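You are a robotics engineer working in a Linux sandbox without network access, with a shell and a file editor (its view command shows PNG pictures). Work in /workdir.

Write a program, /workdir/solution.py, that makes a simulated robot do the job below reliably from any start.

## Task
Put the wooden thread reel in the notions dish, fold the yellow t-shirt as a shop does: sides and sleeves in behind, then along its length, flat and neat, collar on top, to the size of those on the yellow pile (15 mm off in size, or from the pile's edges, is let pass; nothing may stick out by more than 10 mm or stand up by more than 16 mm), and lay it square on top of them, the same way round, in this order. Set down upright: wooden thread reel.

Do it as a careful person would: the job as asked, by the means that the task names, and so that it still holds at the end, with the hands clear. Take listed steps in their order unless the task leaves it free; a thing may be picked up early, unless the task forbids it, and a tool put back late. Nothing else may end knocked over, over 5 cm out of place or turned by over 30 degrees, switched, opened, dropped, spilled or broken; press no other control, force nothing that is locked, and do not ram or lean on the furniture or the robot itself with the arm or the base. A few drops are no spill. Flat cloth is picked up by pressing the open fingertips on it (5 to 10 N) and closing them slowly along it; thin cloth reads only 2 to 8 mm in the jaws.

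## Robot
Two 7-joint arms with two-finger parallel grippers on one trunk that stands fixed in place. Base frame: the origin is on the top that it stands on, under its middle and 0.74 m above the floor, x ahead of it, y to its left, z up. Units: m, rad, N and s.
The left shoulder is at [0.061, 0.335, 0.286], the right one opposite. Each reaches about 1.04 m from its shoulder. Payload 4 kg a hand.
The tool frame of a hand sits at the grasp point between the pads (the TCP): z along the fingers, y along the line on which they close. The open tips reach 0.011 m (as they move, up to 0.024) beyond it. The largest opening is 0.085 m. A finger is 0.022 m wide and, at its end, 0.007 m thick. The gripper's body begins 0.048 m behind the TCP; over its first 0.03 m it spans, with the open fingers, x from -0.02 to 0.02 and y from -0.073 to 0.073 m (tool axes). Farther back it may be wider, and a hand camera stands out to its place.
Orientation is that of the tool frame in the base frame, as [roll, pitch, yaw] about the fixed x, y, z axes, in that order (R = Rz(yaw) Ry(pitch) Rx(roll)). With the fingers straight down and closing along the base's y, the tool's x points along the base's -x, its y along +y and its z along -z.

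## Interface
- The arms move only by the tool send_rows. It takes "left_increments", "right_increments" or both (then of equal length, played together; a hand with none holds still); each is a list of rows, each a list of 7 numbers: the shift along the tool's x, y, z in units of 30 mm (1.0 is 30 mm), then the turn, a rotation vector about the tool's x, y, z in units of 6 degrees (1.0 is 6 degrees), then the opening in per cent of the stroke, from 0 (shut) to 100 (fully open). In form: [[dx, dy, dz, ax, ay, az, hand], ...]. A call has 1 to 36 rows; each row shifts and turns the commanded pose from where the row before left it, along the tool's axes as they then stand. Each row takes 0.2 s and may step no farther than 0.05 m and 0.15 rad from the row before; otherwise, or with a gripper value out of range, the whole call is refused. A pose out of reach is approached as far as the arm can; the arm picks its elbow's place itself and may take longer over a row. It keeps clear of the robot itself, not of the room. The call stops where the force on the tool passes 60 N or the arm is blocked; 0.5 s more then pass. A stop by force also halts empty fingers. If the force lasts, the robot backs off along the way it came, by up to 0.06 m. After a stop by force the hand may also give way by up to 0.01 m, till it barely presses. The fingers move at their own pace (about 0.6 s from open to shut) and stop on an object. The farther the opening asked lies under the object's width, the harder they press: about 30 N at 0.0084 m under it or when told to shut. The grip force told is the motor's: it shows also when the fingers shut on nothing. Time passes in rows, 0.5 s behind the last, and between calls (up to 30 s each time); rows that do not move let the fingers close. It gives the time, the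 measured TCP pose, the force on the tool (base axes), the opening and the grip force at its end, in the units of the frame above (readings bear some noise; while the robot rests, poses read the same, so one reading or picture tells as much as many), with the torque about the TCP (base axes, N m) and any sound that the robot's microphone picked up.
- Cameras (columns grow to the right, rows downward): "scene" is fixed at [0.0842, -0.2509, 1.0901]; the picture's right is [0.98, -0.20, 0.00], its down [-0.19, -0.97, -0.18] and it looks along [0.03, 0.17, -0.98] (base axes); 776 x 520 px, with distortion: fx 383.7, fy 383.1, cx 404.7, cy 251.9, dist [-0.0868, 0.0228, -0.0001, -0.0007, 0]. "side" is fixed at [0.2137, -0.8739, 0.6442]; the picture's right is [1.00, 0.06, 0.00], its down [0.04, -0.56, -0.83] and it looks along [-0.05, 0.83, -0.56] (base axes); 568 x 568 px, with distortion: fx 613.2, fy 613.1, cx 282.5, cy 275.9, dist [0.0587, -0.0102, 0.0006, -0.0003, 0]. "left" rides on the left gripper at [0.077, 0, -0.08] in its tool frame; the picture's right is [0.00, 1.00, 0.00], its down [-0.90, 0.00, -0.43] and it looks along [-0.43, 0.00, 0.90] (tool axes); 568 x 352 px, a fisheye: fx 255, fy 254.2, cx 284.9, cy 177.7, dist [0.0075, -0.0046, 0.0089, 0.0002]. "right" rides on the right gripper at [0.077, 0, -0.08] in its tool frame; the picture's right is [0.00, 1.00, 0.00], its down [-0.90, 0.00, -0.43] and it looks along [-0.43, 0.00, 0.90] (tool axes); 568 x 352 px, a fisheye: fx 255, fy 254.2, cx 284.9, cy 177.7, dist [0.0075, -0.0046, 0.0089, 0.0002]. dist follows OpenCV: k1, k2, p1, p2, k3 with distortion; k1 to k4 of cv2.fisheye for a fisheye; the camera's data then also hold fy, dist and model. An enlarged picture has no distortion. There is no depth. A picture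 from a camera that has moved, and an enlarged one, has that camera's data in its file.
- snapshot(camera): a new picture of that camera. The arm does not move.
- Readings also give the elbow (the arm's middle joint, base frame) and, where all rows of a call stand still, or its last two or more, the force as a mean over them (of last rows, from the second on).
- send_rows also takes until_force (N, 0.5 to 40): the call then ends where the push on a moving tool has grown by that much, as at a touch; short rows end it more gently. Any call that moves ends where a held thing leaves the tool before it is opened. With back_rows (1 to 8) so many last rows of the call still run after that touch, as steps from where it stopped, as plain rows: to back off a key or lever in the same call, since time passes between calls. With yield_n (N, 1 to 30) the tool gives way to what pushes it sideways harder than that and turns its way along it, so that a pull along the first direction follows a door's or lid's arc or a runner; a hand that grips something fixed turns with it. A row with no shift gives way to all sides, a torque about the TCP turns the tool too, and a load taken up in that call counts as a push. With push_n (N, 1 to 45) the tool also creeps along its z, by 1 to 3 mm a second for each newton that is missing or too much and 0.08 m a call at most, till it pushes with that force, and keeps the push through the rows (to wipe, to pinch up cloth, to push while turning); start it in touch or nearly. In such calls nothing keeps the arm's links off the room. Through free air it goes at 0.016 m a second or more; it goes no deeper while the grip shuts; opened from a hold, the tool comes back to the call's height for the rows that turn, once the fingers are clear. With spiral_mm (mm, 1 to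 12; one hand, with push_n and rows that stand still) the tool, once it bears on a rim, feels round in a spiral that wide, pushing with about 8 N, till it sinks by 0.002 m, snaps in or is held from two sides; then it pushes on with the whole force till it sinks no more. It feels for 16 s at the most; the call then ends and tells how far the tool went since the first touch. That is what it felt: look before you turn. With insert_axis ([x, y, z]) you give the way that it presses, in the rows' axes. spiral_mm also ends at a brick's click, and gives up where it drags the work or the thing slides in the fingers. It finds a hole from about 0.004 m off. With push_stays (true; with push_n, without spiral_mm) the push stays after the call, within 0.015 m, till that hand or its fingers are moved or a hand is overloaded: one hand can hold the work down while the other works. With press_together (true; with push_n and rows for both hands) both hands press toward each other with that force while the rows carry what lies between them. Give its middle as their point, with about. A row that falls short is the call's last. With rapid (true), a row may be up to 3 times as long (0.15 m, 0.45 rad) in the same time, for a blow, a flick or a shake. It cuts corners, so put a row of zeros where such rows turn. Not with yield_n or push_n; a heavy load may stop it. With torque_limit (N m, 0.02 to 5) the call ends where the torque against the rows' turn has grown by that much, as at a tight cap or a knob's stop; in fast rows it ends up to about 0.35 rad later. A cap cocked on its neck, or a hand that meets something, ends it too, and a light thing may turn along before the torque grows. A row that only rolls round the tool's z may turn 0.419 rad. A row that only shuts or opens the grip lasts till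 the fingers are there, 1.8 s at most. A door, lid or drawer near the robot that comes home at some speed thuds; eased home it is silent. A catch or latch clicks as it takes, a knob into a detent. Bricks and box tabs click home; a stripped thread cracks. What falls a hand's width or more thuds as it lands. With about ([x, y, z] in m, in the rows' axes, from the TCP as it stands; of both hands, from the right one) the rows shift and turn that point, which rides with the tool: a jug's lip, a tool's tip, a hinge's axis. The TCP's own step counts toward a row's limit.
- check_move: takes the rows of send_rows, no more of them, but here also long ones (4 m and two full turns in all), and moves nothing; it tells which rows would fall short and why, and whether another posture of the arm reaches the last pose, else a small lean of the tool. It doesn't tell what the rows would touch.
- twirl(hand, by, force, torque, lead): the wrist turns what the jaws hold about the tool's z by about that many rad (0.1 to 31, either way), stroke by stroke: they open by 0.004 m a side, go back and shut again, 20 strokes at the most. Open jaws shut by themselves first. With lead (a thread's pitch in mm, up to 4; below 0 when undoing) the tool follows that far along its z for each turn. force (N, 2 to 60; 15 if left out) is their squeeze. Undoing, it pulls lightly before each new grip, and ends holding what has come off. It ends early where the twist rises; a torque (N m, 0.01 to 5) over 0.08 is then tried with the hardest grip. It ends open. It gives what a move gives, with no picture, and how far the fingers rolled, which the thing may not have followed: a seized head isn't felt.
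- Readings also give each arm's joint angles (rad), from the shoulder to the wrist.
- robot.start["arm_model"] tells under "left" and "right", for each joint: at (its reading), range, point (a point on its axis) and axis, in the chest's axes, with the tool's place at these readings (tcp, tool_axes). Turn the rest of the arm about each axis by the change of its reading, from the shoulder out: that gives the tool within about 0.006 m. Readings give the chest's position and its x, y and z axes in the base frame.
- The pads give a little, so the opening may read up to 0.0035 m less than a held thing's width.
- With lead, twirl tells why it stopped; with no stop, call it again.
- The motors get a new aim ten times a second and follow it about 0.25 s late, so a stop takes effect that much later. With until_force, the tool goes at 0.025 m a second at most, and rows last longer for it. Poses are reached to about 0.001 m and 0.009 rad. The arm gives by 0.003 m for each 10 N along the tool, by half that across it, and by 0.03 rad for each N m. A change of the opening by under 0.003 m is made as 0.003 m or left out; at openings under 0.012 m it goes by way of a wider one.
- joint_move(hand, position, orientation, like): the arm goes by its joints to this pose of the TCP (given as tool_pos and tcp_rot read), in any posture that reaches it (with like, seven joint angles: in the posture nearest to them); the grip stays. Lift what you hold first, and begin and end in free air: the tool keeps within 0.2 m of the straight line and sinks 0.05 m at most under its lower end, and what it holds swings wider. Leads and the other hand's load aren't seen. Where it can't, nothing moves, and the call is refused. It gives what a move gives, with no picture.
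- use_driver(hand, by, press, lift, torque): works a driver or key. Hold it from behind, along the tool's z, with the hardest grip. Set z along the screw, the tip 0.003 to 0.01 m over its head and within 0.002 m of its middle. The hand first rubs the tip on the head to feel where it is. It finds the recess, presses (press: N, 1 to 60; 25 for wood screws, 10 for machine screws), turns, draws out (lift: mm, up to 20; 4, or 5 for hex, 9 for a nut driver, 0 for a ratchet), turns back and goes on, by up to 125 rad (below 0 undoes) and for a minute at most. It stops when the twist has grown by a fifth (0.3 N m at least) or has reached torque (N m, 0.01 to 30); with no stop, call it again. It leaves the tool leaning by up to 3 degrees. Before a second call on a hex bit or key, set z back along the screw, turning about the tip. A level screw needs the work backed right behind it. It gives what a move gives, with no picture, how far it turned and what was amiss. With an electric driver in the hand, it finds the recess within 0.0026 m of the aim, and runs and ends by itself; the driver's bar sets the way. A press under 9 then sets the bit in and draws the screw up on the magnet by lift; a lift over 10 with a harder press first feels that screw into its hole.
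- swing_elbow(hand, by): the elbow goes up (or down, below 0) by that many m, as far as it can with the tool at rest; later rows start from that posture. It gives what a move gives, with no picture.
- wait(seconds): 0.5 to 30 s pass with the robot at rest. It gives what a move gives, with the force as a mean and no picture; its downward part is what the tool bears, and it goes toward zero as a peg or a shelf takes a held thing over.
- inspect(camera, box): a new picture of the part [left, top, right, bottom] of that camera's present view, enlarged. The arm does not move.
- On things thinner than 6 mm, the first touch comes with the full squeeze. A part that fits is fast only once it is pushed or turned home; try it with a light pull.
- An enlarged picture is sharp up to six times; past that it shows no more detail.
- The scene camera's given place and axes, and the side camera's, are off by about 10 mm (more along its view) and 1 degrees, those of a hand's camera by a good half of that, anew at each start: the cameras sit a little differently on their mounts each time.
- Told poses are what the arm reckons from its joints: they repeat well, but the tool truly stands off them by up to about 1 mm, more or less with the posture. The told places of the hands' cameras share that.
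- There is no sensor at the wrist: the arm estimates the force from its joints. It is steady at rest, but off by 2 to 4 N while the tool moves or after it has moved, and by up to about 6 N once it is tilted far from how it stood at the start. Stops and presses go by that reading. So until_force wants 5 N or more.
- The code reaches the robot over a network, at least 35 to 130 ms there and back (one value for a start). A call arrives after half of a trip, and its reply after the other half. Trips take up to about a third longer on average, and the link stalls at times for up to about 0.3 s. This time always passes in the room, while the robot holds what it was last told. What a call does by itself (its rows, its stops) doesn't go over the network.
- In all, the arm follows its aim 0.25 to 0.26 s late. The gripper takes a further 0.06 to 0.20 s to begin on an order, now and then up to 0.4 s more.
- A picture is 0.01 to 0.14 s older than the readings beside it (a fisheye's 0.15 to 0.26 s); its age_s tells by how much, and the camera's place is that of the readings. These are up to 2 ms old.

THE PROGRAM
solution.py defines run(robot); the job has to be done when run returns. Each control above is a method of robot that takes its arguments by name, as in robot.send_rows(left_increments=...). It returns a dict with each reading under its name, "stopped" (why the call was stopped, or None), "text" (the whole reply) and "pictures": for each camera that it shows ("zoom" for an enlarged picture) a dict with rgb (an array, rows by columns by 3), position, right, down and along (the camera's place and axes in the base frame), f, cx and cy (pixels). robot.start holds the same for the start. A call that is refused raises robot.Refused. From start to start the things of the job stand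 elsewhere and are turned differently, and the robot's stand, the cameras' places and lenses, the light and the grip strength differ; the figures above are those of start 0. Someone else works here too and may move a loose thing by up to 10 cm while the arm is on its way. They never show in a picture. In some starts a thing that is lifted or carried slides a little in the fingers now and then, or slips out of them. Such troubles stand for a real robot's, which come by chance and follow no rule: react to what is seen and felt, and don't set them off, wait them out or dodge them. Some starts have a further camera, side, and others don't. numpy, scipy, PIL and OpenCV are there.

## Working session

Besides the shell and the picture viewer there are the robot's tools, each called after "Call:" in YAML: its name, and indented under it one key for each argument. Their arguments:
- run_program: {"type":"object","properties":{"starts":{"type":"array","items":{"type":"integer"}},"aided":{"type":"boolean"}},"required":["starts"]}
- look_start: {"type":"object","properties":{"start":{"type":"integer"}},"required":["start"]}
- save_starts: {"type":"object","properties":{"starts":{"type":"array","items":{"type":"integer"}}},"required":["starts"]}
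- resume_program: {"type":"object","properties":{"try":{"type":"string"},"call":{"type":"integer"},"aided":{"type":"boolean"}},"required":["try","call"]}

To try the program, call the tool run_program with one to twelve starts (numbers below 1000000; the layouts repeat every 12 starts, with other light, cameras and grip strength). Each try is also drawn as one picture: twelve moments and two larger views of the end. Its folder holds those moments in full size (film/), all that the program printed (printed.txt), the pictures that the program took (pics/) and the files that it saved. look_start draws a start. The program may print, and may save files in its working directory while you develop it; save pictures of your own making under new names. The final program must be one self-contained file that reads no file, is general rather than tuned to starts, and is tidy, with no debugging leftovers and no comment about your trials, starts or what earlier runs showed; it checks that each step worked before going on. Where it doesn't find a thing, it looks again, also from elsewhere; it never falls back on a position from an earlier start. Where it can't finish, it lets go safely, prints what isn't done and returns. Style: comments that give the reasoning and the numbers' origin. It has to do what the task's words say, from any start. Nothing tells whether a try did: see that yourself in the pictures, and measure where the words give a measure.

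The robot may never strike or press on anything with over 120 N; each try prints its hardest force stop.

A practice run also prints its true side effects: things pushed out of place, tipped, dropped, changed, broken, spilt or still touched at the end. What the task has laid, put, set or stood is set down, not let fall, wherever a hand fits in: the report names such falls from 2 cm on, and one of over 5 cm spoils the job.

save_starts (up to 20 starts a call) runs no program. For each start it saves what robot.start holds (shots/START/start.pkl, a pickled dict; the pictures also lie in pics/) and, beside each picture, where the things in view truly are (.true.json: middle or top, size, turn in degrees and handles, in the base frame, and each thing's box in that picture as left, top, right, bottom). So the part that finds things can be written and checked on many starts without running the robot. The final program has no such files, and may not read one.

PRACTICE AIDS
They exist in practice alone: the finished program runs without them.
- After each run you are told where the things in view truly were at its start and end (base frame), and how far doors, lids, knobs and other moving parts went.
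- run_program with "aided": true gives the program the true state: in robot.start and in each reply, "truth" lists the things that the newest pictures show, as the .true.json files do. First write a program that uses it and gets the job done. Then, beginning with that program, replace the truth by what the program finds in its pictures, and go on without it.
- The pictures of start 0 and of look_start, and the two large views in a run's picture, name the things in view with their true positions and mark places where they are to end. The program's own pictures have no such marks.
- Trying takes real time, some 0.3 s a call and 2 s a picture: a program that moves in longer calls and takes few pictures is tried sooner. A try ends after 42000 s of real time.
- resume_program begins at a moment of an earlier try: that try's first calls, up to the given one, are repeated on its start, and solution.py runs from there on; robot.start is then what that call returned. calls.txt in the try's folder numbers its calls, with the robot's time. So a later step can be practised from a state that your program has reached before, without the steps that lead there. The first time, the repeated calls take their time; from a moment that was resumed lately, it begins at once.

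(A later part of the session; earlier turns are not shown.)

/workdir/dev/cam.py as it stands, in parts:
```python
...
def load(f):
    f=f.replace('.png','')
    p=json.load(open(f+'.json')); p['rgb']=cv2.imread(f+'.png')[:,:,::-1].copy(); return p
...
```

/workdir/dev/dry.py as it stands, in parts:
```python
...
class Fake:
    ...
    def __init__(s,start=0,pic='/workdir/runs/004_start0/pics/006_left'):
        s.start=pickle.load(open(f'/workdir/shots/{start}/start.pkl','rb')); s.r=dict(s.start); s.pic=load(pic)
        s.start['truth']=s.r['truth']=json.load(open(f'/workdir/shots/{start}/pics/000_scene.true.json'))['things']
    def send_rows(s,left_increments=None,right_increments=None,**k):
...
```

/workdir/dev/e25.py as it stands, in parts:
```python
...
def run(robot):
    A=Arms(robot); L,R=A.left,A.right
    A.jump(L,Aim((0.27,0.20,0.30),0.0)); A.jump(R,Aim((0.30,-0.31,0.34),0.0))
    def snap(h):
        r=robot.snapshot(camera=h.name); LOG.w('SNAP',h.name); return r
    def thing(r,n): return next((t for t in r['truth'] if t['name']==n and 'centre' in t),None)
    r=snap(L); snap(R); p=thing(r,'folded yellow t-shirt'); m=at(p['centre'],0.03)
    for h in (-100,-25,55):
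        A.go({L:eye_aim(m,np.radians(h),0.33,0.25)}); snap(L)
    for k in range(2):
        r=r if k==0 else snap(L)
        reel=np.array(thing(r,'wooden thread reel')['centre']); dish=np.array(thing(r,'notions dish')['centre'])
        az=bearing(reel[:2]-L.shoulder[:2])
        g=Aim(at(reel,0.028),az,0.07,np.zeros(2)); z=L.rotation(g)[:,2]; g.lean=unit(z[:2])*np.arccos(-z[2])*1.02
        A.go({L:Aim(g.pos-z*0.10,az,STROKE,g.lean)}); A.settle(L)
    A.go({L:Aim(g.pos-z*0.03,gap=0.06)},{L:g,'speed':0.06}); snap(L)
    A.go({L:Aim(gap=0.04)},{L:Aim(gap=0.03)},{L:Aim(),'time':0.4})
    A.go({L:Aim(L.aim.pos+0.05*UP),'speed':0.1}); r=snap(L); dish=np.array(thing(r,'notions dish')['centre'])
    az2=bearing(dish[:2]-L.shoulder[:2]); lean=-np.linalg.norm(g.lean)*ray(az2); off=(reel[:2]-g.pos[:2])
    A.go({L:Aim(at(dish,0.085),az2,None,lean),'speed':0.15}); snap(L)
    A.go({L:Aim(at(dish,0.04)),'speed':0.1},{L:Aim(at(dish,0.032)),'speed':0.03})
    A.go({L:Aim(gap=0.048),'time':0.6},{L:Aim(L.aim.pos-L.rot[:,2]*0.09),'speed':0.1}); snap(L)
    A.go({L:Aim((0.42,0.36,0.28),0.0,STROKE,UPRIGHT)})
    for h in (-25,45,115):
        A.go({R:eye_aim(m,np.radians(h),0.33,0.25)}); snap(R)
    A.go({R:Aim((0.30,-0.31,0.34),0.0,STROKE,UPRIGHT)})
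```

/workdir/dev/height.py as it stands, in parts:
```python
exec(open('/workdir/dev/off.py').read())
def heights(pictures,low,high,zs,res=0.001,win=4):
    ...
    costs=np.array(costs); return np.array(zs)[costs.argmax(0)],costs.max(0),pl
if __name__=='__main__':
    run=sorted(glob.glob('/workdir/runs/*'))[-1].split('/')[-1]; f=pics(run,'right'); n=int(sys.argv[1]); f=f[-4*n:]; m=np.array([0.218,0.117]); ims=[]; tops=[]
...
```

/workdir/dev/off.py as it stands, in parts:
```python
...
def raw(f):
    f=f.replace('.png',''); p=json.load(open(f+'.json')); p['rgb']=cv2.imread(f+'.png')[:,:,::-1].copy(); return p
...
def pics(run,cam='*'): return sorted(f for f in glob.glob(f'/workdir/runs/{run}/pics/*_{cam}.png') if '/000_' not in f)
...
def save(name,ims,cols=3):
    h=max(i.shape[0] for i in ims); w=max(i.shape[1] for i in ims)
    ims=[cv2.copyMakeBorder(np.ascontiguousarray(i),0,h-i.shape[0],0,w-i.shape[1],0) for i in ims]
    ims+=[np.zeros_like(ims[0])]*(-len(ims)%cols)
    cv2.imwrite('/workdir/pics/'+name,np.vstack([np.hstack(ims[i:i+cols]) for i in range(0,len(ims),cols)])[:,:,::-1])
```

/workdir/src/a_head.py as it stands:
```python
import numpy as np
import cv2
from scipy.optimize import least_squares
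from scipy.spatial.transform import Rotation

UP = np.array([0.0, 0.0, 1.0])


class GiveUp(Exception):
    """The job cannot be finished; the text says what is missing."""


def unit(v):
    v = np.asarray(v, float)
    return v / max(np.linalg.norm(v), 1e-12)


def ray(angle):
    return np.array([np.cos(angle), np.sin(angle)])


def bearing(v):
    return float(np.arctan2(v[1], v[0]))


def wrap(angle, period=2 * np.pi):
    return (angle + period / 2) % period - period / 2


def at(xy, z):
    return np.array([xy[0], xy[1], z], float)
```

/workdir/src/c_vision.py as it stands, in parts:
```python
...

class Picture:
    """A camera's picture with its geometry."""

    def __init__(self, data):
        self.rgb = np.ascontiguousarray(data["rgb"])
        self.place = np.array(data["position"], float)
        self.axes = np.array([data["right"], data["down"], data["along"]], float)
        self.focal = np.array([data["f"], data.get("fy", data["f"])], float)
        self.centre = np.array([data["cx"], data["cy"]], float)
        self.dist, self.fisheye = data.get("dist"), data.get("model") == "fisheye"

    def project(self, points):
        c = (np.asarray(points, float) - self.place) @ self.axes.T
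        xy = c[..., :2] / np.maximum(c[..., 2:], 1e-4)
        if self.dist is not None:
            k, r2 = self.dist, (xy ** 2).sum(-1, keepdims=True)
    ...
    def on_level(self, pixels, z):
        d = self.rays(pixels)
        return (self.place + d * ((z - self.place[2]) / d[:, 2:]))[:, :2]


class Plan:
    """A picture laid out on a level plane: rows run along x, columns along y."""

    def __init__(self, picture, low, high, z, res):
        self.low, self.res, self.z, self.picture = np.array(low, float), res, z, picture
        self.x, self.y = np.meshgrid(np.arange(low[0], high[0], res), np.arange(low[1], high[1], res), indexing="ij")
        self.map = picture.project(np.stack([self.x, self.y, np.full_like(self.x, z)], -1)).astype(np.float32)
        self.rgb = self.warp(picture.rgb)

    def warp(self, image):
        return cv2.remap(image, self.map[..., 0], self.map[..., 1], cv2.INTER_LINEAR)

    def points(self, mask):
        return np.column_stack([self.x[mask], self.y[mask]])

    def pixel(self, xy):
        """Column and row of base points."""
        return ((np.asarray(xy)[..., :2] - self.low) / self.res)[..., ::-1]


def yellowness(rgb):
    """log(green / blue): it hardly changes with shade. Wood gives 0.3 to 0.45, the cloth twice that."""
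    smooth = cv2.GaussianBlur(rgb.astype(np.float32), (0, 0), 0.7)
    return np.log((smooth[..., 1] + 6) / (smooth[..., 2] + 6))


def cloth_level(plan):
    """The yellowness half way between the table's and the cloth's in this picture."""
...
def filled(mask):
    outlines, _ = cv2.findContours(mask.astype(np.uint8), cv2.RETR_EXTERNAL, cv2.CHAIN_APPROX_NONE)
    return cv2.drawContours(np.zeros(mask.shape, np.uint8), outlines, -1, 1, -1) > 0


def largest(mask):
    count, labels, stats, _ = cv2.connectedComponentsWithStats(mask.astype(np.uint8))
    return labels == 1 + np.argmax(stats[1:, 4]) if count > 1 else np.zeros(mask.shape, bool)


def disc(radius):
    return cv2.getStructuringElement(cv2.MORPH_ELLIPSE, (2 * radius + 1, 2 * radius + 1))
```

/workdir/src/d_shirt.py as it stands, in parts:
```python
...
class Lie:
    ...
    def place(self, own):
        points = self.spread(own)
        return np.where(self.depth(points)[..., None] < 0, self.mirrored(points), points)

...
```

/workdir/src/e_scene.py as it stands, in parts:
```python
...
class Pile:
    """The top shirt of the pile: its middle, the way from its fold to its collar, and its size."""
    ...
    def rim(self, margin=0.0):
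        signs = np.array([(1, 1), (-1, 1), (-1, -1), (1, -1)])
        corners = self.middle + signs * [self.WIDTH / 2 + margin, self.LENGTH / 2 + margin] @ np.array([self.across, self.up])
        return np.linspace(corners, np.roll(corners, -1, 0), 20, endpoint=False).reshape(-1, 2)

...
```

View /workdir/pics/a.png

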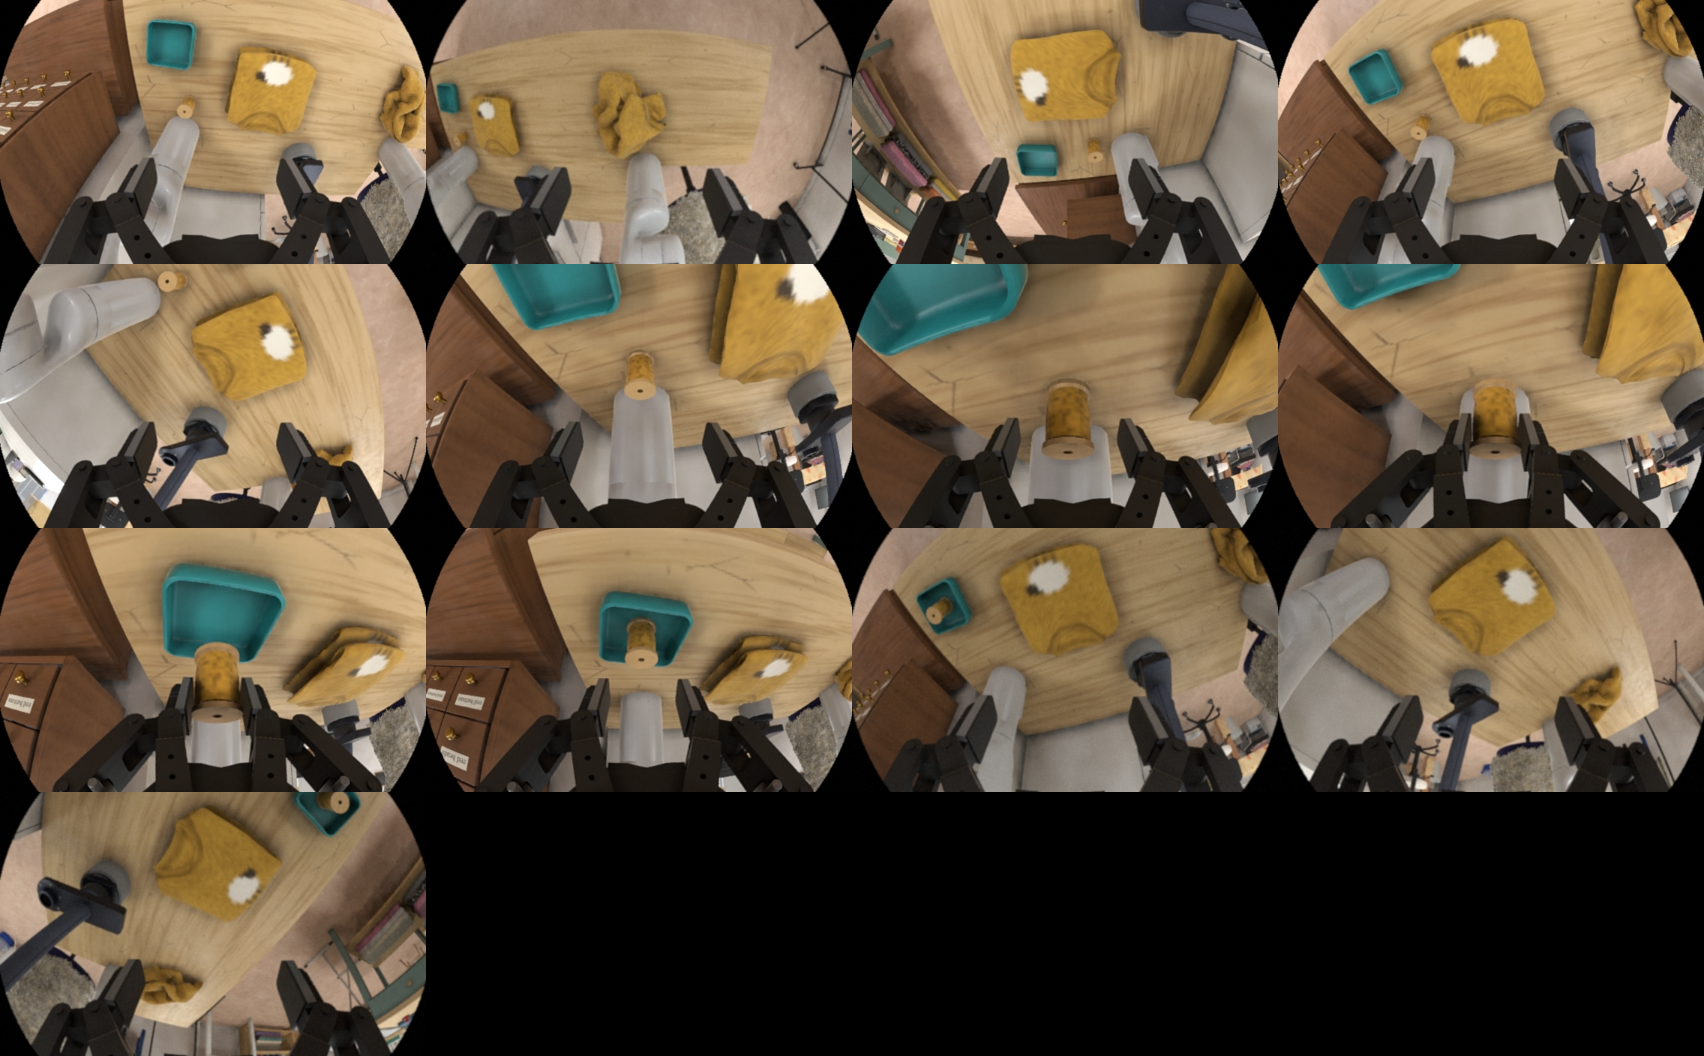

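```bash
cd /workdir; python3 - <<'E'
s=open('src/c_vision.py').read()
s=s.replace('''    """A camera's picture with its geometry."""

    def __init__(self, data):
        self.rgb = np.ascontiguousarray(data["rgb"])
        self.place = np.array(data["position"], float)
        self.axes = np.array([data["right"], data["down"], data["along"]], float)
''','''    """A camera's picture with its geometry. `seat` is how the camera truly sits on its mount:
    a shift and a turn along its own axes."""

    def __init__(self, data, seat=(0, 0, 0, 0, 0, 0)):
        self.data, self.rgb = data, np.ascontiguousarray(data["rgb"])
        told = np.array([data["right"], data["down"], data["along"]], float)
        self.place = data["position"] + np.array(seat[:3]) @ told
        self.axes = Rotation.from_rotvec(seat[3:]).as_matrix().T @ told
''')
s+='''

def blurred(image, sigma):
    return cv2.GaussianBlur(image.astype(np.float32), (0, 0), sigma)


def find_seat(shots):
    """How a hand's camera sits on its mount: the seat under which the table's grain, seen with the
    hand turned different ways, falls into one place. Solved from coarse grain to fine."""
    low, high, res = (0.0, -0.35), (0.40, 0.41), 0.002
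    spread = np.array([0.005] * 3 + [0.009] * 3)        # the stated error of a hand's camera
    plans = [Plan(Picture(shot), low, high, 0.0, res) for shot in shots]
    grid = np.stack([plans[0].x, plans[0].y, 0 * plans[0].x], -1)[::2, ::2].reshape(-1, 3)
    woods, drifts = [], []
    for plan in plans:
        tint = plan.warp(yellowness(plan.picture.rgb))
        wood = (tint > 0.2) & (tint < cloth_level(plan)) & (plan.rgb[..., 0] > 60)
        woods.append(cv2.erode(wood.astype(np.uint8), disc(4)).astype(np.float32))
        moved = [plan.picture.on_level(Picture(plan.picture.data, step).project(grid), 0.0) for step in np.diag(spread) * 0.1]
        drifts.append(np.stack([plan.pixel(m) - plan.pixel(grid) for m in moved], -1) * 10)
    seat = np.zeros(6)
    for sigma in (3.5, 2.0, 1.0):
        layers = []
        for plan, wood in zip(plans, woods):
            light = np.log(plan.rgb.mean(2) + 5) * wood
            fine, coarse = (blurred(light, s) / (blurred(wood, s) + 1e-4) for s in (sigma, 3 * sigma))
            grain = (fine - coarse) * wood
            grain /= np.sqrt(blurred(grain ** 2, 6 * sigma) / (blurred(wood, 6 * sigma) + 1e-4) + 0.003 ** 2)
            layers.append(np.dstack([grain, *np.gradient(grain)[::-1], cv2.erode(wood, disc(2))]))
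        for _ in range(12):
            seen = []
            for layer, drift in zip(layers, drifts):
                where = (plans[0].pixel(grid) + drift @ seat).astype(np.float32)
                sample = cv2.remap(layer, where[None], None, cv2.INTER_LINEAR)[0]
                seen.append((sample[:, 0], (sample[:, 1:3, None] * drift).sum(1), sample[:, 3] > 0.99))
            normal, pull = 30 * np.eye(6), 30 * seat
            for (a, slope_a, valid_a), (b, slope_b, valid_b) in combinations(seen, 2):
                valid = valid_a & valid_b
                miss, slope = (a - b)[valid], (slope_a - slope_b)[valid]
                weighted = slope.T / (1 + (miss / 0.7) ** 2)
                normal, pull = normal + weighted @ slope, pull + weighted @ miss
            seat = seat - 1.5 * np.linalg.solve(normal, pull)      # noise in the slopes shortens the steps
    return seat * spread
'''
open('src/c_vision.py','w').write(s)
s=open('src/a_head.py').read()
s=s.replace("import numpy as np\nimport cv2\n","from itertools import combinations\n\nimport cv2\nimport numpy as np\n")
open('src/a_head.py','w').write(s)
E
cat > dev/cal.py <<'E'
exec(open('/workdir/dev/off.py').read())
import time,pickle
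def truth(f,n):
    return next((t for t in json.load(open(f.replace('.png','.true.json')))['things'] if t['name']==n and 'centre' in t),None)
def hole(p,near):
    pl=Plan(p,near-0.016,near+0.016,0.05,0.0004); g=pl.rgb.mean(2); r=blurred(g,12)-blurred(g,5)
    i=np.unravel_index(r.argmax(),r.shape); return np.array([pl.x[i],pl.y[i]])
if __name__=='__main__':
  seats={}
  for s in range(12):
    run=f'029_start{s}'; L=pics(run,'left'); R=pics(run,'right'); t=time.time()
    a=find_seat([raw(f) for f in L[:4]]); b=find_seat([raw(f) for f in R[:4]]); seats[s]=(a,b)
    out=[]
    for f,seat in ((L[0],a),(L[2],a),(L[4],a),(R[1],b)):
        c=np.array(truth(f,'wooden thread reel')['centre'][:2])
        out.append([((hole(Picture(raw(f),k),c)-c)*1000).round().astype(int).tolist() for k in (np.zeros(6),seat)])
    print(s,(a*1000).round().astype(int),(b*1000).round().astype(int),out,round(time.time()-t,1))
  pickle.dump(seats,open('/workdir/pics/seats.pkl','wb'))
E
ls runs/029_start0/pics | head; python3 dev/cal.py
```

```text
000_left.json
000_left.png
000_right.json
000_right.png
000_scene.json
000_scene.png
000_side.json
000_side.png
005_left.json
005_left.pngTraceback (most recent call last):
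  File "/workdir/dev/cal.py", line 15, in <module>
    c=np.array(truth(f,'wooden thread reel')['centre'][:2])
               ~~~~~^^^^^^^^^^^^^^^^^^^^^^^^
  File "/workdir/dev/cal.py", line 4, in truth
    return next((t for t in json.load(open(f.replace('.png','.true.json')))['things'] if t['name']==n and 'centre' in t),None)
                                      ~~~~^^^^^^^^^^^^^^^^^^^^^^^^^^^^^^^^
FileNotFoundError: [Errno 2] No such file or directory: '/workdir/runs/029_start0/pics/005_left.true.json'
```

```bash
cd /workdir; cat > dev/truth.py <<'E'
import numpy as np
# layout: reel, dish, pile top (x,y,yaw)
TR={0:((.191,.326),(.297,.296),(.192,.058,111)),1:((.17,.37),(.285,.368),(.228,.125,73)),2:((.176,.341),(.313,.347),(.218,.117,105)),
3:((.192,.322),(.296,.346),(.19,.102,72)),4:((.171,.362),(.338,.361),(.228,.122,98)),5:((.151,.303),(.296,.332),(.186,.117,85)),
6:((.192,.351),(.301,.334),(.228,.133,84)),7:((.154,.346),(.332,.311),(.201,.101,97)),8:((.185,.371),(.291,.344),(.246,.087,92)),
9:((.174,.385),(.284,.309),(.214,.108,67)),10:((.17,.323),(.3,.355),(.232,.095,61)),11:((.207,.329),(.319,.324),(.237,.067,62))}
TR={k:[np.array(x) for x in v] for k,v in TR.items()}
E
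python3 - <<'E'
s=open('dev/cal.py').read()
s=s.replace("import time,pickle","import time,pickle\nexec(open('/workdir/dev/truth.py').read())")
s=s.replace("        c=np.array(truth(f,'wooden thread reel')['centre'][:2])","        c=TR[s][1 if 'right' in f else 0]")
open('dev/cal.py','w').write(s)
E
python3 dev/cal.py
```

```text
0 [ -1   3   7 -10   1   5] [ 3  0  4  6  1 -5] [[[9, 1], [1, 1]], [[9, -1], [2, 0]], [[7, -1], [0, 0]], [[4, 7], [-16, 16]]] 1.4
1 [  4  -2   1   8 -10  -8] [-2  0 -4 -7 -3 -2] [[[-3, -1], [2, -2]], [[12, 16], [10, 16]], [[-7, 0], [0, 0]], [[-1, -5], [-1, 4]]] 1.4
2 [ 2 -4 -1  5  2 -1] [ 0 -4  5  0 -7 -4] [[[-6, 2], [2, -2]], [[-3, 3], [2, -5]], [[-5, 2], [4, 0]], [[-2, 5], [0, 2]]] 1.4
3 [ 9  2  5 -7  6 -5] [-2 -4  7  0 -9 -6] [[[6, 16], [0, 3]], [[11, 16], [0, 6]], [[6, 10], [0, 0]], [[0, 1], [1, 2]]] 1.3
4 [-7  3  5 -2  1  0] [-2 -5  0 -2  8 -3] [[[4, -8], [-1, -1]], [[0, -8], [-1, -2]], [[6, -5], [-1, 0]], [[-2, 8], [-1, 4]]] 1.3
5 [-1  4 -5  1  3 -4] [  0   1   1   1   7 -12] [[[5, -2], [1, 0]], [[4, -9], [1, -4]], [[6, -4], [1, -2]], [[6, 6], [2, 7]]] 1.3
6 [-6  0  1 -7 13 -9] [-5  0 -1 -7  2 -5] [[[2, 0], [-2, 2]], [[3, 1], [-2, 3]], [[3, -1], [2, 2]], [[-1, -8], [-16, 16]]] 1.3
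7 [-2 -1 -8 -4 -1  4] [ 1  1  7 -5  7  0] [[[1, -4], [2, 1]], [[-2, -7], [2, -1]], [[3, -2], [4, 0]], [[6, 10], [16, 16]]] 1.3
8 [-4  3  5  2  0  6] [  4  -2   4  -3 -10   6] [[[5, -2], [3, 0]], [[16, 16], [16, 16]], [[5, -2], [0, 1]], [[-1, 11], [1, 6]]] 1.3
9 [  2  -4 -10  -2   2  16] [ 3 -1  2  6  2  7] [[[-6, -2], [2, -4]], [[16, -2], [16, 6]], [[-2, 0], [3, 0]], [[1, 8], [1, 0]]] 1.3
10 [-4 -1  6  4  4  0] [  7  -3   0 -15 -13   2] [[[-1, 0], [1, 0]], [[-3, 4], [0, 0]], [[-4, -3], [0, 0]], [[-16, -16], [-16, -16]]] 1.3
11 [  7   1 -11  -2  15   1] [-4  0  6 -9  0  6] [[[-2, 10], [-1, -1]], [[6, 5], [0, 0]], [[2, 9], [0, 0]], [[4, 0], [2, 0]]] 1.3
```

```bash
cd /workdir; cat > /tmp/t.py <<'E'
exec(open('/workdir/dev/cal.py').read().split("if __name__")[0])
import inspect
src=open('/workdir/src/c_vision.py').read(); src=src[src.index('def find_seat'):]
v=src.replace('find_seat','fs2').replace('range(12)','range(40)').replace("    return seat * spread","        tr.append((seat*spread*1000).round().astype(int).tolist())\n    return seat * spread")
exec(v)
for s in (2,3,7,9):
    run=f'029_start{s}'; L=pics(run,'left'); tr=[]
    a=fs2([raw(f) for f in L[:4]]); print(s,tr)
    tr=[]; b=fs2([raw(f) for f in [L[0],L[1],L[2],L[3],L[4],L[8]]]); print('  ',tr)
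    c=TR[s][0]
    print('   ',[[((hole(Picture(raw(f),k),c)-c)*1000).round().astype(int).tolist() for f in (L[0],L[2],L[3],L[4])] for k in (a,b)])
ims=[]
for s in (2,3):
    L=pics(f'029_start{s}','left'); a=fs2([raw(f) for f in L[:4]]); c=TR[s][0]
    for f in L[:6]:
        pl=Plan(Picture(raw(f),a),c-0.05,c+0.05,0.05,0.0005); im=pl.rgb.copy(); cv2.circle(im,(100,100),36,(255,0,0),1); ims.append(im[::-1,::-1])
save('a.png',ims,6)
E
python3 /tmp/t.py
```

```text
2 [[1, -5, -3, 7, 2, 1], [2, -5, 0, 5, 1, 1], [1, -4, -1, 5, 3, -2]]
   [[-1, -4, -3, 8, 4, 6], [0, -3, -2, 8, 3, 6], [0, -3, -2, 6, 4, 3]]
    [[[1, -2], [2, -4], [16, -7], [3, 0]], [[2, -1], [3, -4], [16, -6], [2, 1]]]
3 [[10, 1, 6, -4, 3, -2], [10, 2, 6, -6, 4, -4], [9, 2, 4, -7, 6, -6]]
   [[9, 0, 9, -3, 1, 9], [10, 2, 8, -2, 1, 6], [9, 2, 7, -2, 4, 4]]
    [[[0, 3], [-1, 7], [-16, -16], [0, 0]], [[2, 2], [2, 3], [-16, -16], [1, 1]]]
7 [[-4, -2, -8, -2, 1, 5], [-3, -2, -7, -4, 0, 5], [-2, -1, -8, -4, -1, 4]]
   [[-7, 1, -6, 3, 9, 9], [-5, 1, -7, 2, 5, 8], [-4, 1, -7, 0, 2, 8]]
    [[[2, 1], [2, -1], [1, 0], [4, 0]], [[2, 1], [2, -1], [0, 0], [2, 0]]]
9 [[1, -4, -11, 1, 2, 15], [2, -4, -9, -1, 2, 15], [1, -3, -12, -2, 3, 16]]
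   [[0, -5, -17, -5, 3, 19], [1, -3, -17, -5, 2, 17], [2, -2, -17, -4, -1, 16]]
    [[[2, -4], [16, 7], [-16, -16], [2, 0]], [[1, 0], [16, 16], [-16, -16], [1, 0]]]
```

View /workdir/pics/a.png

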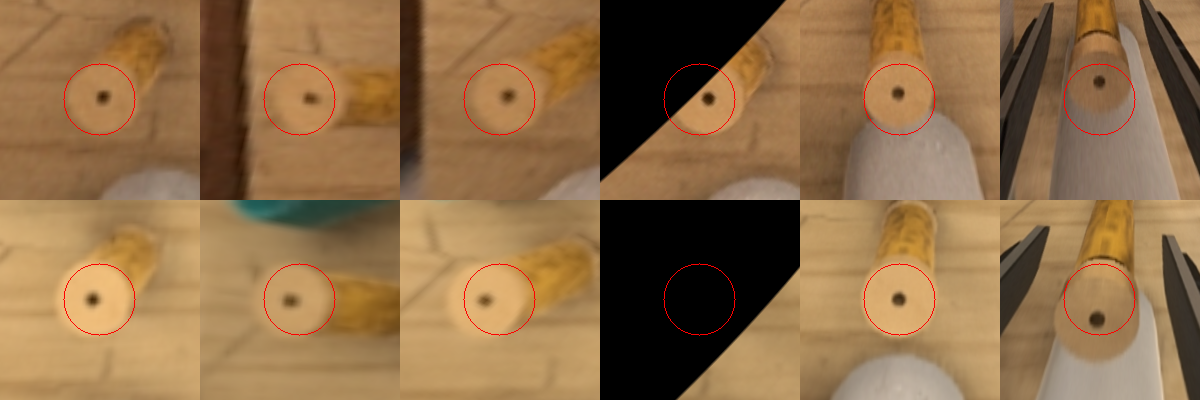

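```bash
cd /workdir; cat > /tmp/t.py <<'E'
exec(open('/workdir/dev/cal.py').read().split("if __name__")[0])
src=open('/workdir/src/c_vision.py').read()
v=src[src.index('class Picture'):src.index('class Plan')].replace("seat[3:]","seat[3:6]").replace("        self.centre =","        self.focal=self.focal*(1+(seat[6] if len(seat)>6 else 0))\n        self.centre =")
exec(v)
v=src[src.index('def find_seat'):].replace('find_seat','fs2').replace('[0.009] * 3)','[0.009] * 3+[0.01])').replace('np.zeros(6)','np.zeros(7)').replace('np.eye(6)','np.eye(7)').replace('range(12)','range(20)')
exec(v)
def hole(p,near):
    pl=Plan(p,near-0.010,near+0.010,0.05,0.0004); g=pl.rgb.mean(2); r=-blurred(g,3)
    i=np.unravel_index(r.argmax(),r.shape); return np.array([pl.x[i],pl.y[i]])
for s in range(12):
    run=f'029_start{s}'; L=pics(run,'left'); c=TR[s][0]
    sh=[raw(L[i]) for i in (0,1,2,3,4,8)]
    a=find_seat(sh); b=fs2(sh)
    print(s,(a*1000).round().astype(int),(b*1000).round().astype(int),*[[((hole(Picture(raw(f),k),c)-c)*1000).round().astype(int).tolist() for f in (L[0],L[2],L[4],L[5])] for k in (a,b)])
E
python3 /tmp/t.py
```

```text
0 [  1   1  10 -11  -2   5] [  0   1   7 -10  -1   6   7] [[2, 0], [3, -2], [2, -1], [2, -1]] [[2, 0], [3, -2], [2, 0], [0, 0]]
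1 [  3  -3  -2   5  -6 -13] [  2  -3  -6   4  -5 -12   9] [[1, -1], [0, -3], [0, 1], [1, 1]] [[1, -1], [0, -3], [0, 1], [-2, 1]]
2 [ 0 -3 -2  6  3  4] [ 0 -3 -5  6  4  4  6] [[2, -1], [3, -4], [2, 1], [6, 1]] [[2, -1], [3, -4], [2, 1], [4, 1]]
3 [ 9  2  8 -2  4  4] [ 9  2  8 -2  4  4 -1] [[2, 2], [3, 3], [2, 0], [-6, 2]] [[2, 2], [2, 3], [1, 0], [-6, 2]]
4 [-8  4  3 -1  3 -1] [-8  4  3 -1  3 -2  0] [[-2, -1], [-2, 0], [-2, 0], [0, 0]] [[-2, -1], [-2, 0], [-2, 0], [0, 0]]
5 [-3  5 -8  1  7 -7] [ -3   5 -10   1   7  -7   4] [[0, 0], [0, -2], [0, 0], [3, -1]] [[0, 1], [0, -2], [0, 0], [2, -1]]
6 [-4  2  1 -1  7  0] [-4  2  2 -1  7  0 -2] [[0, 2], [1, 3], [0, 1], [-2, 0]] [[0, 2], [1, 3], [0, 1], [-2, 0]]
7 [-4  1 -7  0  2  8] [-4  1 -7  0  2  8  0] [[2, 1], [2, -1], [2, 1], [2, 0]] [[2, 1], [2, -1], [2, 1], [2, 0]]
8 [-3  0  7 -2 -1  4] [-3  0  4 -2  0  4  5] [[3, 0], [0, -1], [3, 1], [4, 0]] [[3, 0], [1, -2], [3, 1], [2, 0]]
9 [  2  -2 -17  -4  -1  16] [  2  -2 -15  -4  -1  16  -5] [[0, 0], [0, -1], [1, 0], [0, -2]] [[0, 0], [0, -1], [1, 0], [1, -2]]
10 [-2 -3  6  0  1 -5] [-2 -3  7  0  1 -5 -2] [[1, 0], [0, 0], [2, -2], [4, -2]] [[1, 0], [0, 0], [2, -2], [5, -3]]
11 [ 8  2 -9  2 11  4] [  8   2 -10   2  12   4   2] [[-1, -1], [1, -2], [0, -1], [-1, -1]] [[-1, -1], [1, -2], [0, -1], [-1, -1]]
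```

```bash
cd /workdir; cat > /tmp/t.py <<'E'
exec(open('/workdir/dev/cal.py').read().split("if __name__")[0])
seats=pickle.load(open('/workdir/pics/seats.pkl','rb'))
ims=[]
for s in range(12):
    run=f'029_start{s}'; m=TR[s][2][:2]; pile=Pile(m,ray(np.radians(TR[s][2][2]+90)))
    P=[Picture(raw(f),seats[s][1]) for f in pics(run,'right')[1:4]]
    out=[]; hull=None
    for p in P:
        lev=cloth_level(Plan(p,(0.0,-0.3),(0.4,0.4),0.02,0.002))
        pl=Plan(p,m-0.16,m+0.16,0.040,0.001); t=pl.warp(yellowness(p.rgb)); inner=np.hypot(pl.x-m[0],pl.y-m[1])<0.11
        b=pl.rgb[...,2].astype(float); top=np.percentile(b[inner],98); w=largest((b>(top+np.median(b[inner]))/2)&inner&(t<0.25))
        out.append(((pl.points(w).mean(0)-m)@np.array([pile.across,pile.up]).T*1000).round(1).tolist())
        pl=Plan(p,m-0.16,m+0.16,0.033,0.001); t=pl.warp(yellowness(p.rgb)); k=filled(largest(t>lev)|w)
        hull=k if hull is None else hull&k
    print(s,out)
    pl=Plan(P[0],m-0.16,m+0.16,0.033,0.001); im=pl.rgb.copy()
    c,_=cv2.findContours(hull.astype(np.uint8),cv2.RETR_LIST,cv2.CHAIN_APPROX_NONE); cv2.drawContours(im,c,-1,(0,90,255),1)
    cv2.polylines(im,[np.round(pl.pixel(pile.rim()[:4])).astype(np.int32)],True,(255,0,0),1); ims.append(im[::-1,::-1])
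save('a.png',ims,4)
E
python3 /tmp/t.py
```

```text
0 [[-0.5, -60.4], [1.9, -61.4], [3.0, -59.7]]
1 [[1.6, -62.1], [3.9, -61.6], [3.1, -58.7]]
2 [[-0.1, -59.4], [0.9, -59.8], [1.3, -58.1]]
3 [[1.6, -60.7], [2.3, -59.9], [2.1, -57.6]]
4 [[1.0, -61.2], [2.7, -61.1], [4.2, -59.8]]
5 [[3.9, -62.8], [3.7, -62.4], [3.0, -59.8]]
6 [[-0.6, -60.7], [1.4, -60.4], [1.1, -57.2]]
7 [[1.3, -59.3], [2.7, -59.8], [3.3, -58.2]]
8 [[0.5, -62.1], [2.6, -62.6], [3.7, -60.8]]
9 [[-0.8, -64.1], [1.8, -62.8], [1.9, -60.3]]
10 [[1.9, -61.5], [2.6, -61.5], [1.0, -58.5]]
11 [[0.7, -61.9], [3.0, -60.2], [2.5, -57.0]]
```

View /workdir/pics/a.png

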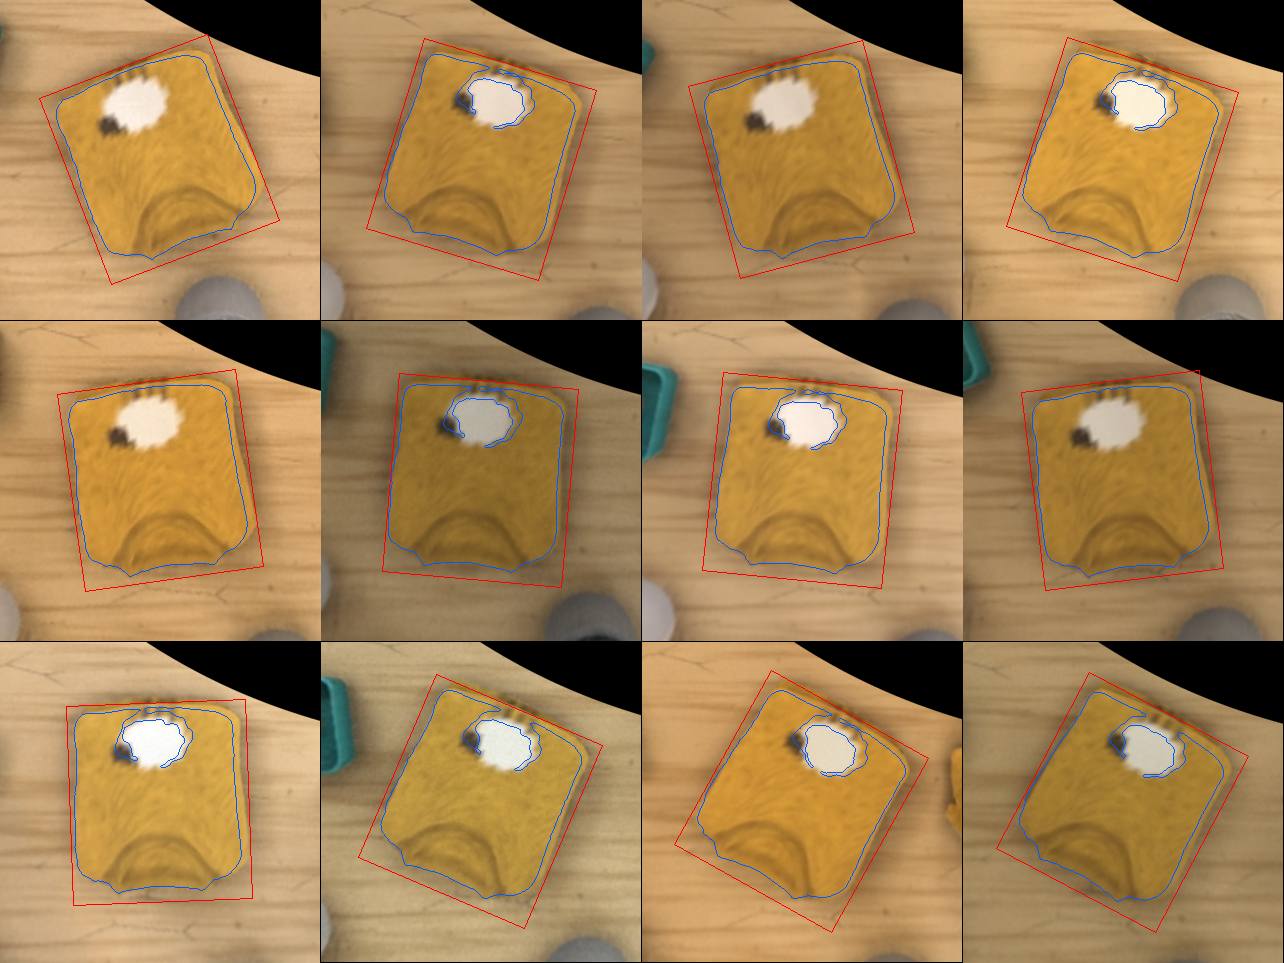

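```bash
cd /workdir; cat > /tmp/t.py <<'E'
exec(open('/workdir/dev/cal.py').read().split("if __name__")[0])
seats=pickle.load(open('/workdir/pics/seats.pkl','rb'))
# colours of reel parts, wood, dish in the survey and close views
ims=[]
for s in range(12):
    L=pics(f'029_start{s}','left'); c=TR[s][0]
    p=Picture(raw(L[0]),seats[s][0]); pl=Plan(p,(0.08,0.2),(0.42,0.45),0.025,0.0012)
    lev=cloth_level(Plan(p,(0.0,-0.3),(0.4,0.4),0.02,0.002))
    t=pl.warp(yellowness(p.rgb)); im=pl.rgb.copy()
    c_,_=cv2.findContours((t>lev).astype(np.uint8),cv2.RETR_LIST,cv2.CHAIN_APPROX_NONE); cv2.drawContours(im,c_,-1,(0,90,255),1)
    f=blurred(p.rgb,0.7); teal=np.log((f[...,1]+6)/(f[...,0]+6))
    c_,_=cv2.findContours((pl.warp(teal)>0.15).astype(np.uint8),cv2.RETR_LIST,cv2.CHAIN_APPROX_NONE); cv2.drawContours(im,c_,-1,(255,0,255),1)
    for q in TR[s][:2]: cv2.drawMarker(im,tuple(int(round(v)) for v in pl.pixel(q)),(255,0,0),0,7,1)
    ims.append(im[::-1,::-1])
save('a.png',ims,6)
E
python3 /tmp/t.py
```

```text
(no output)
```

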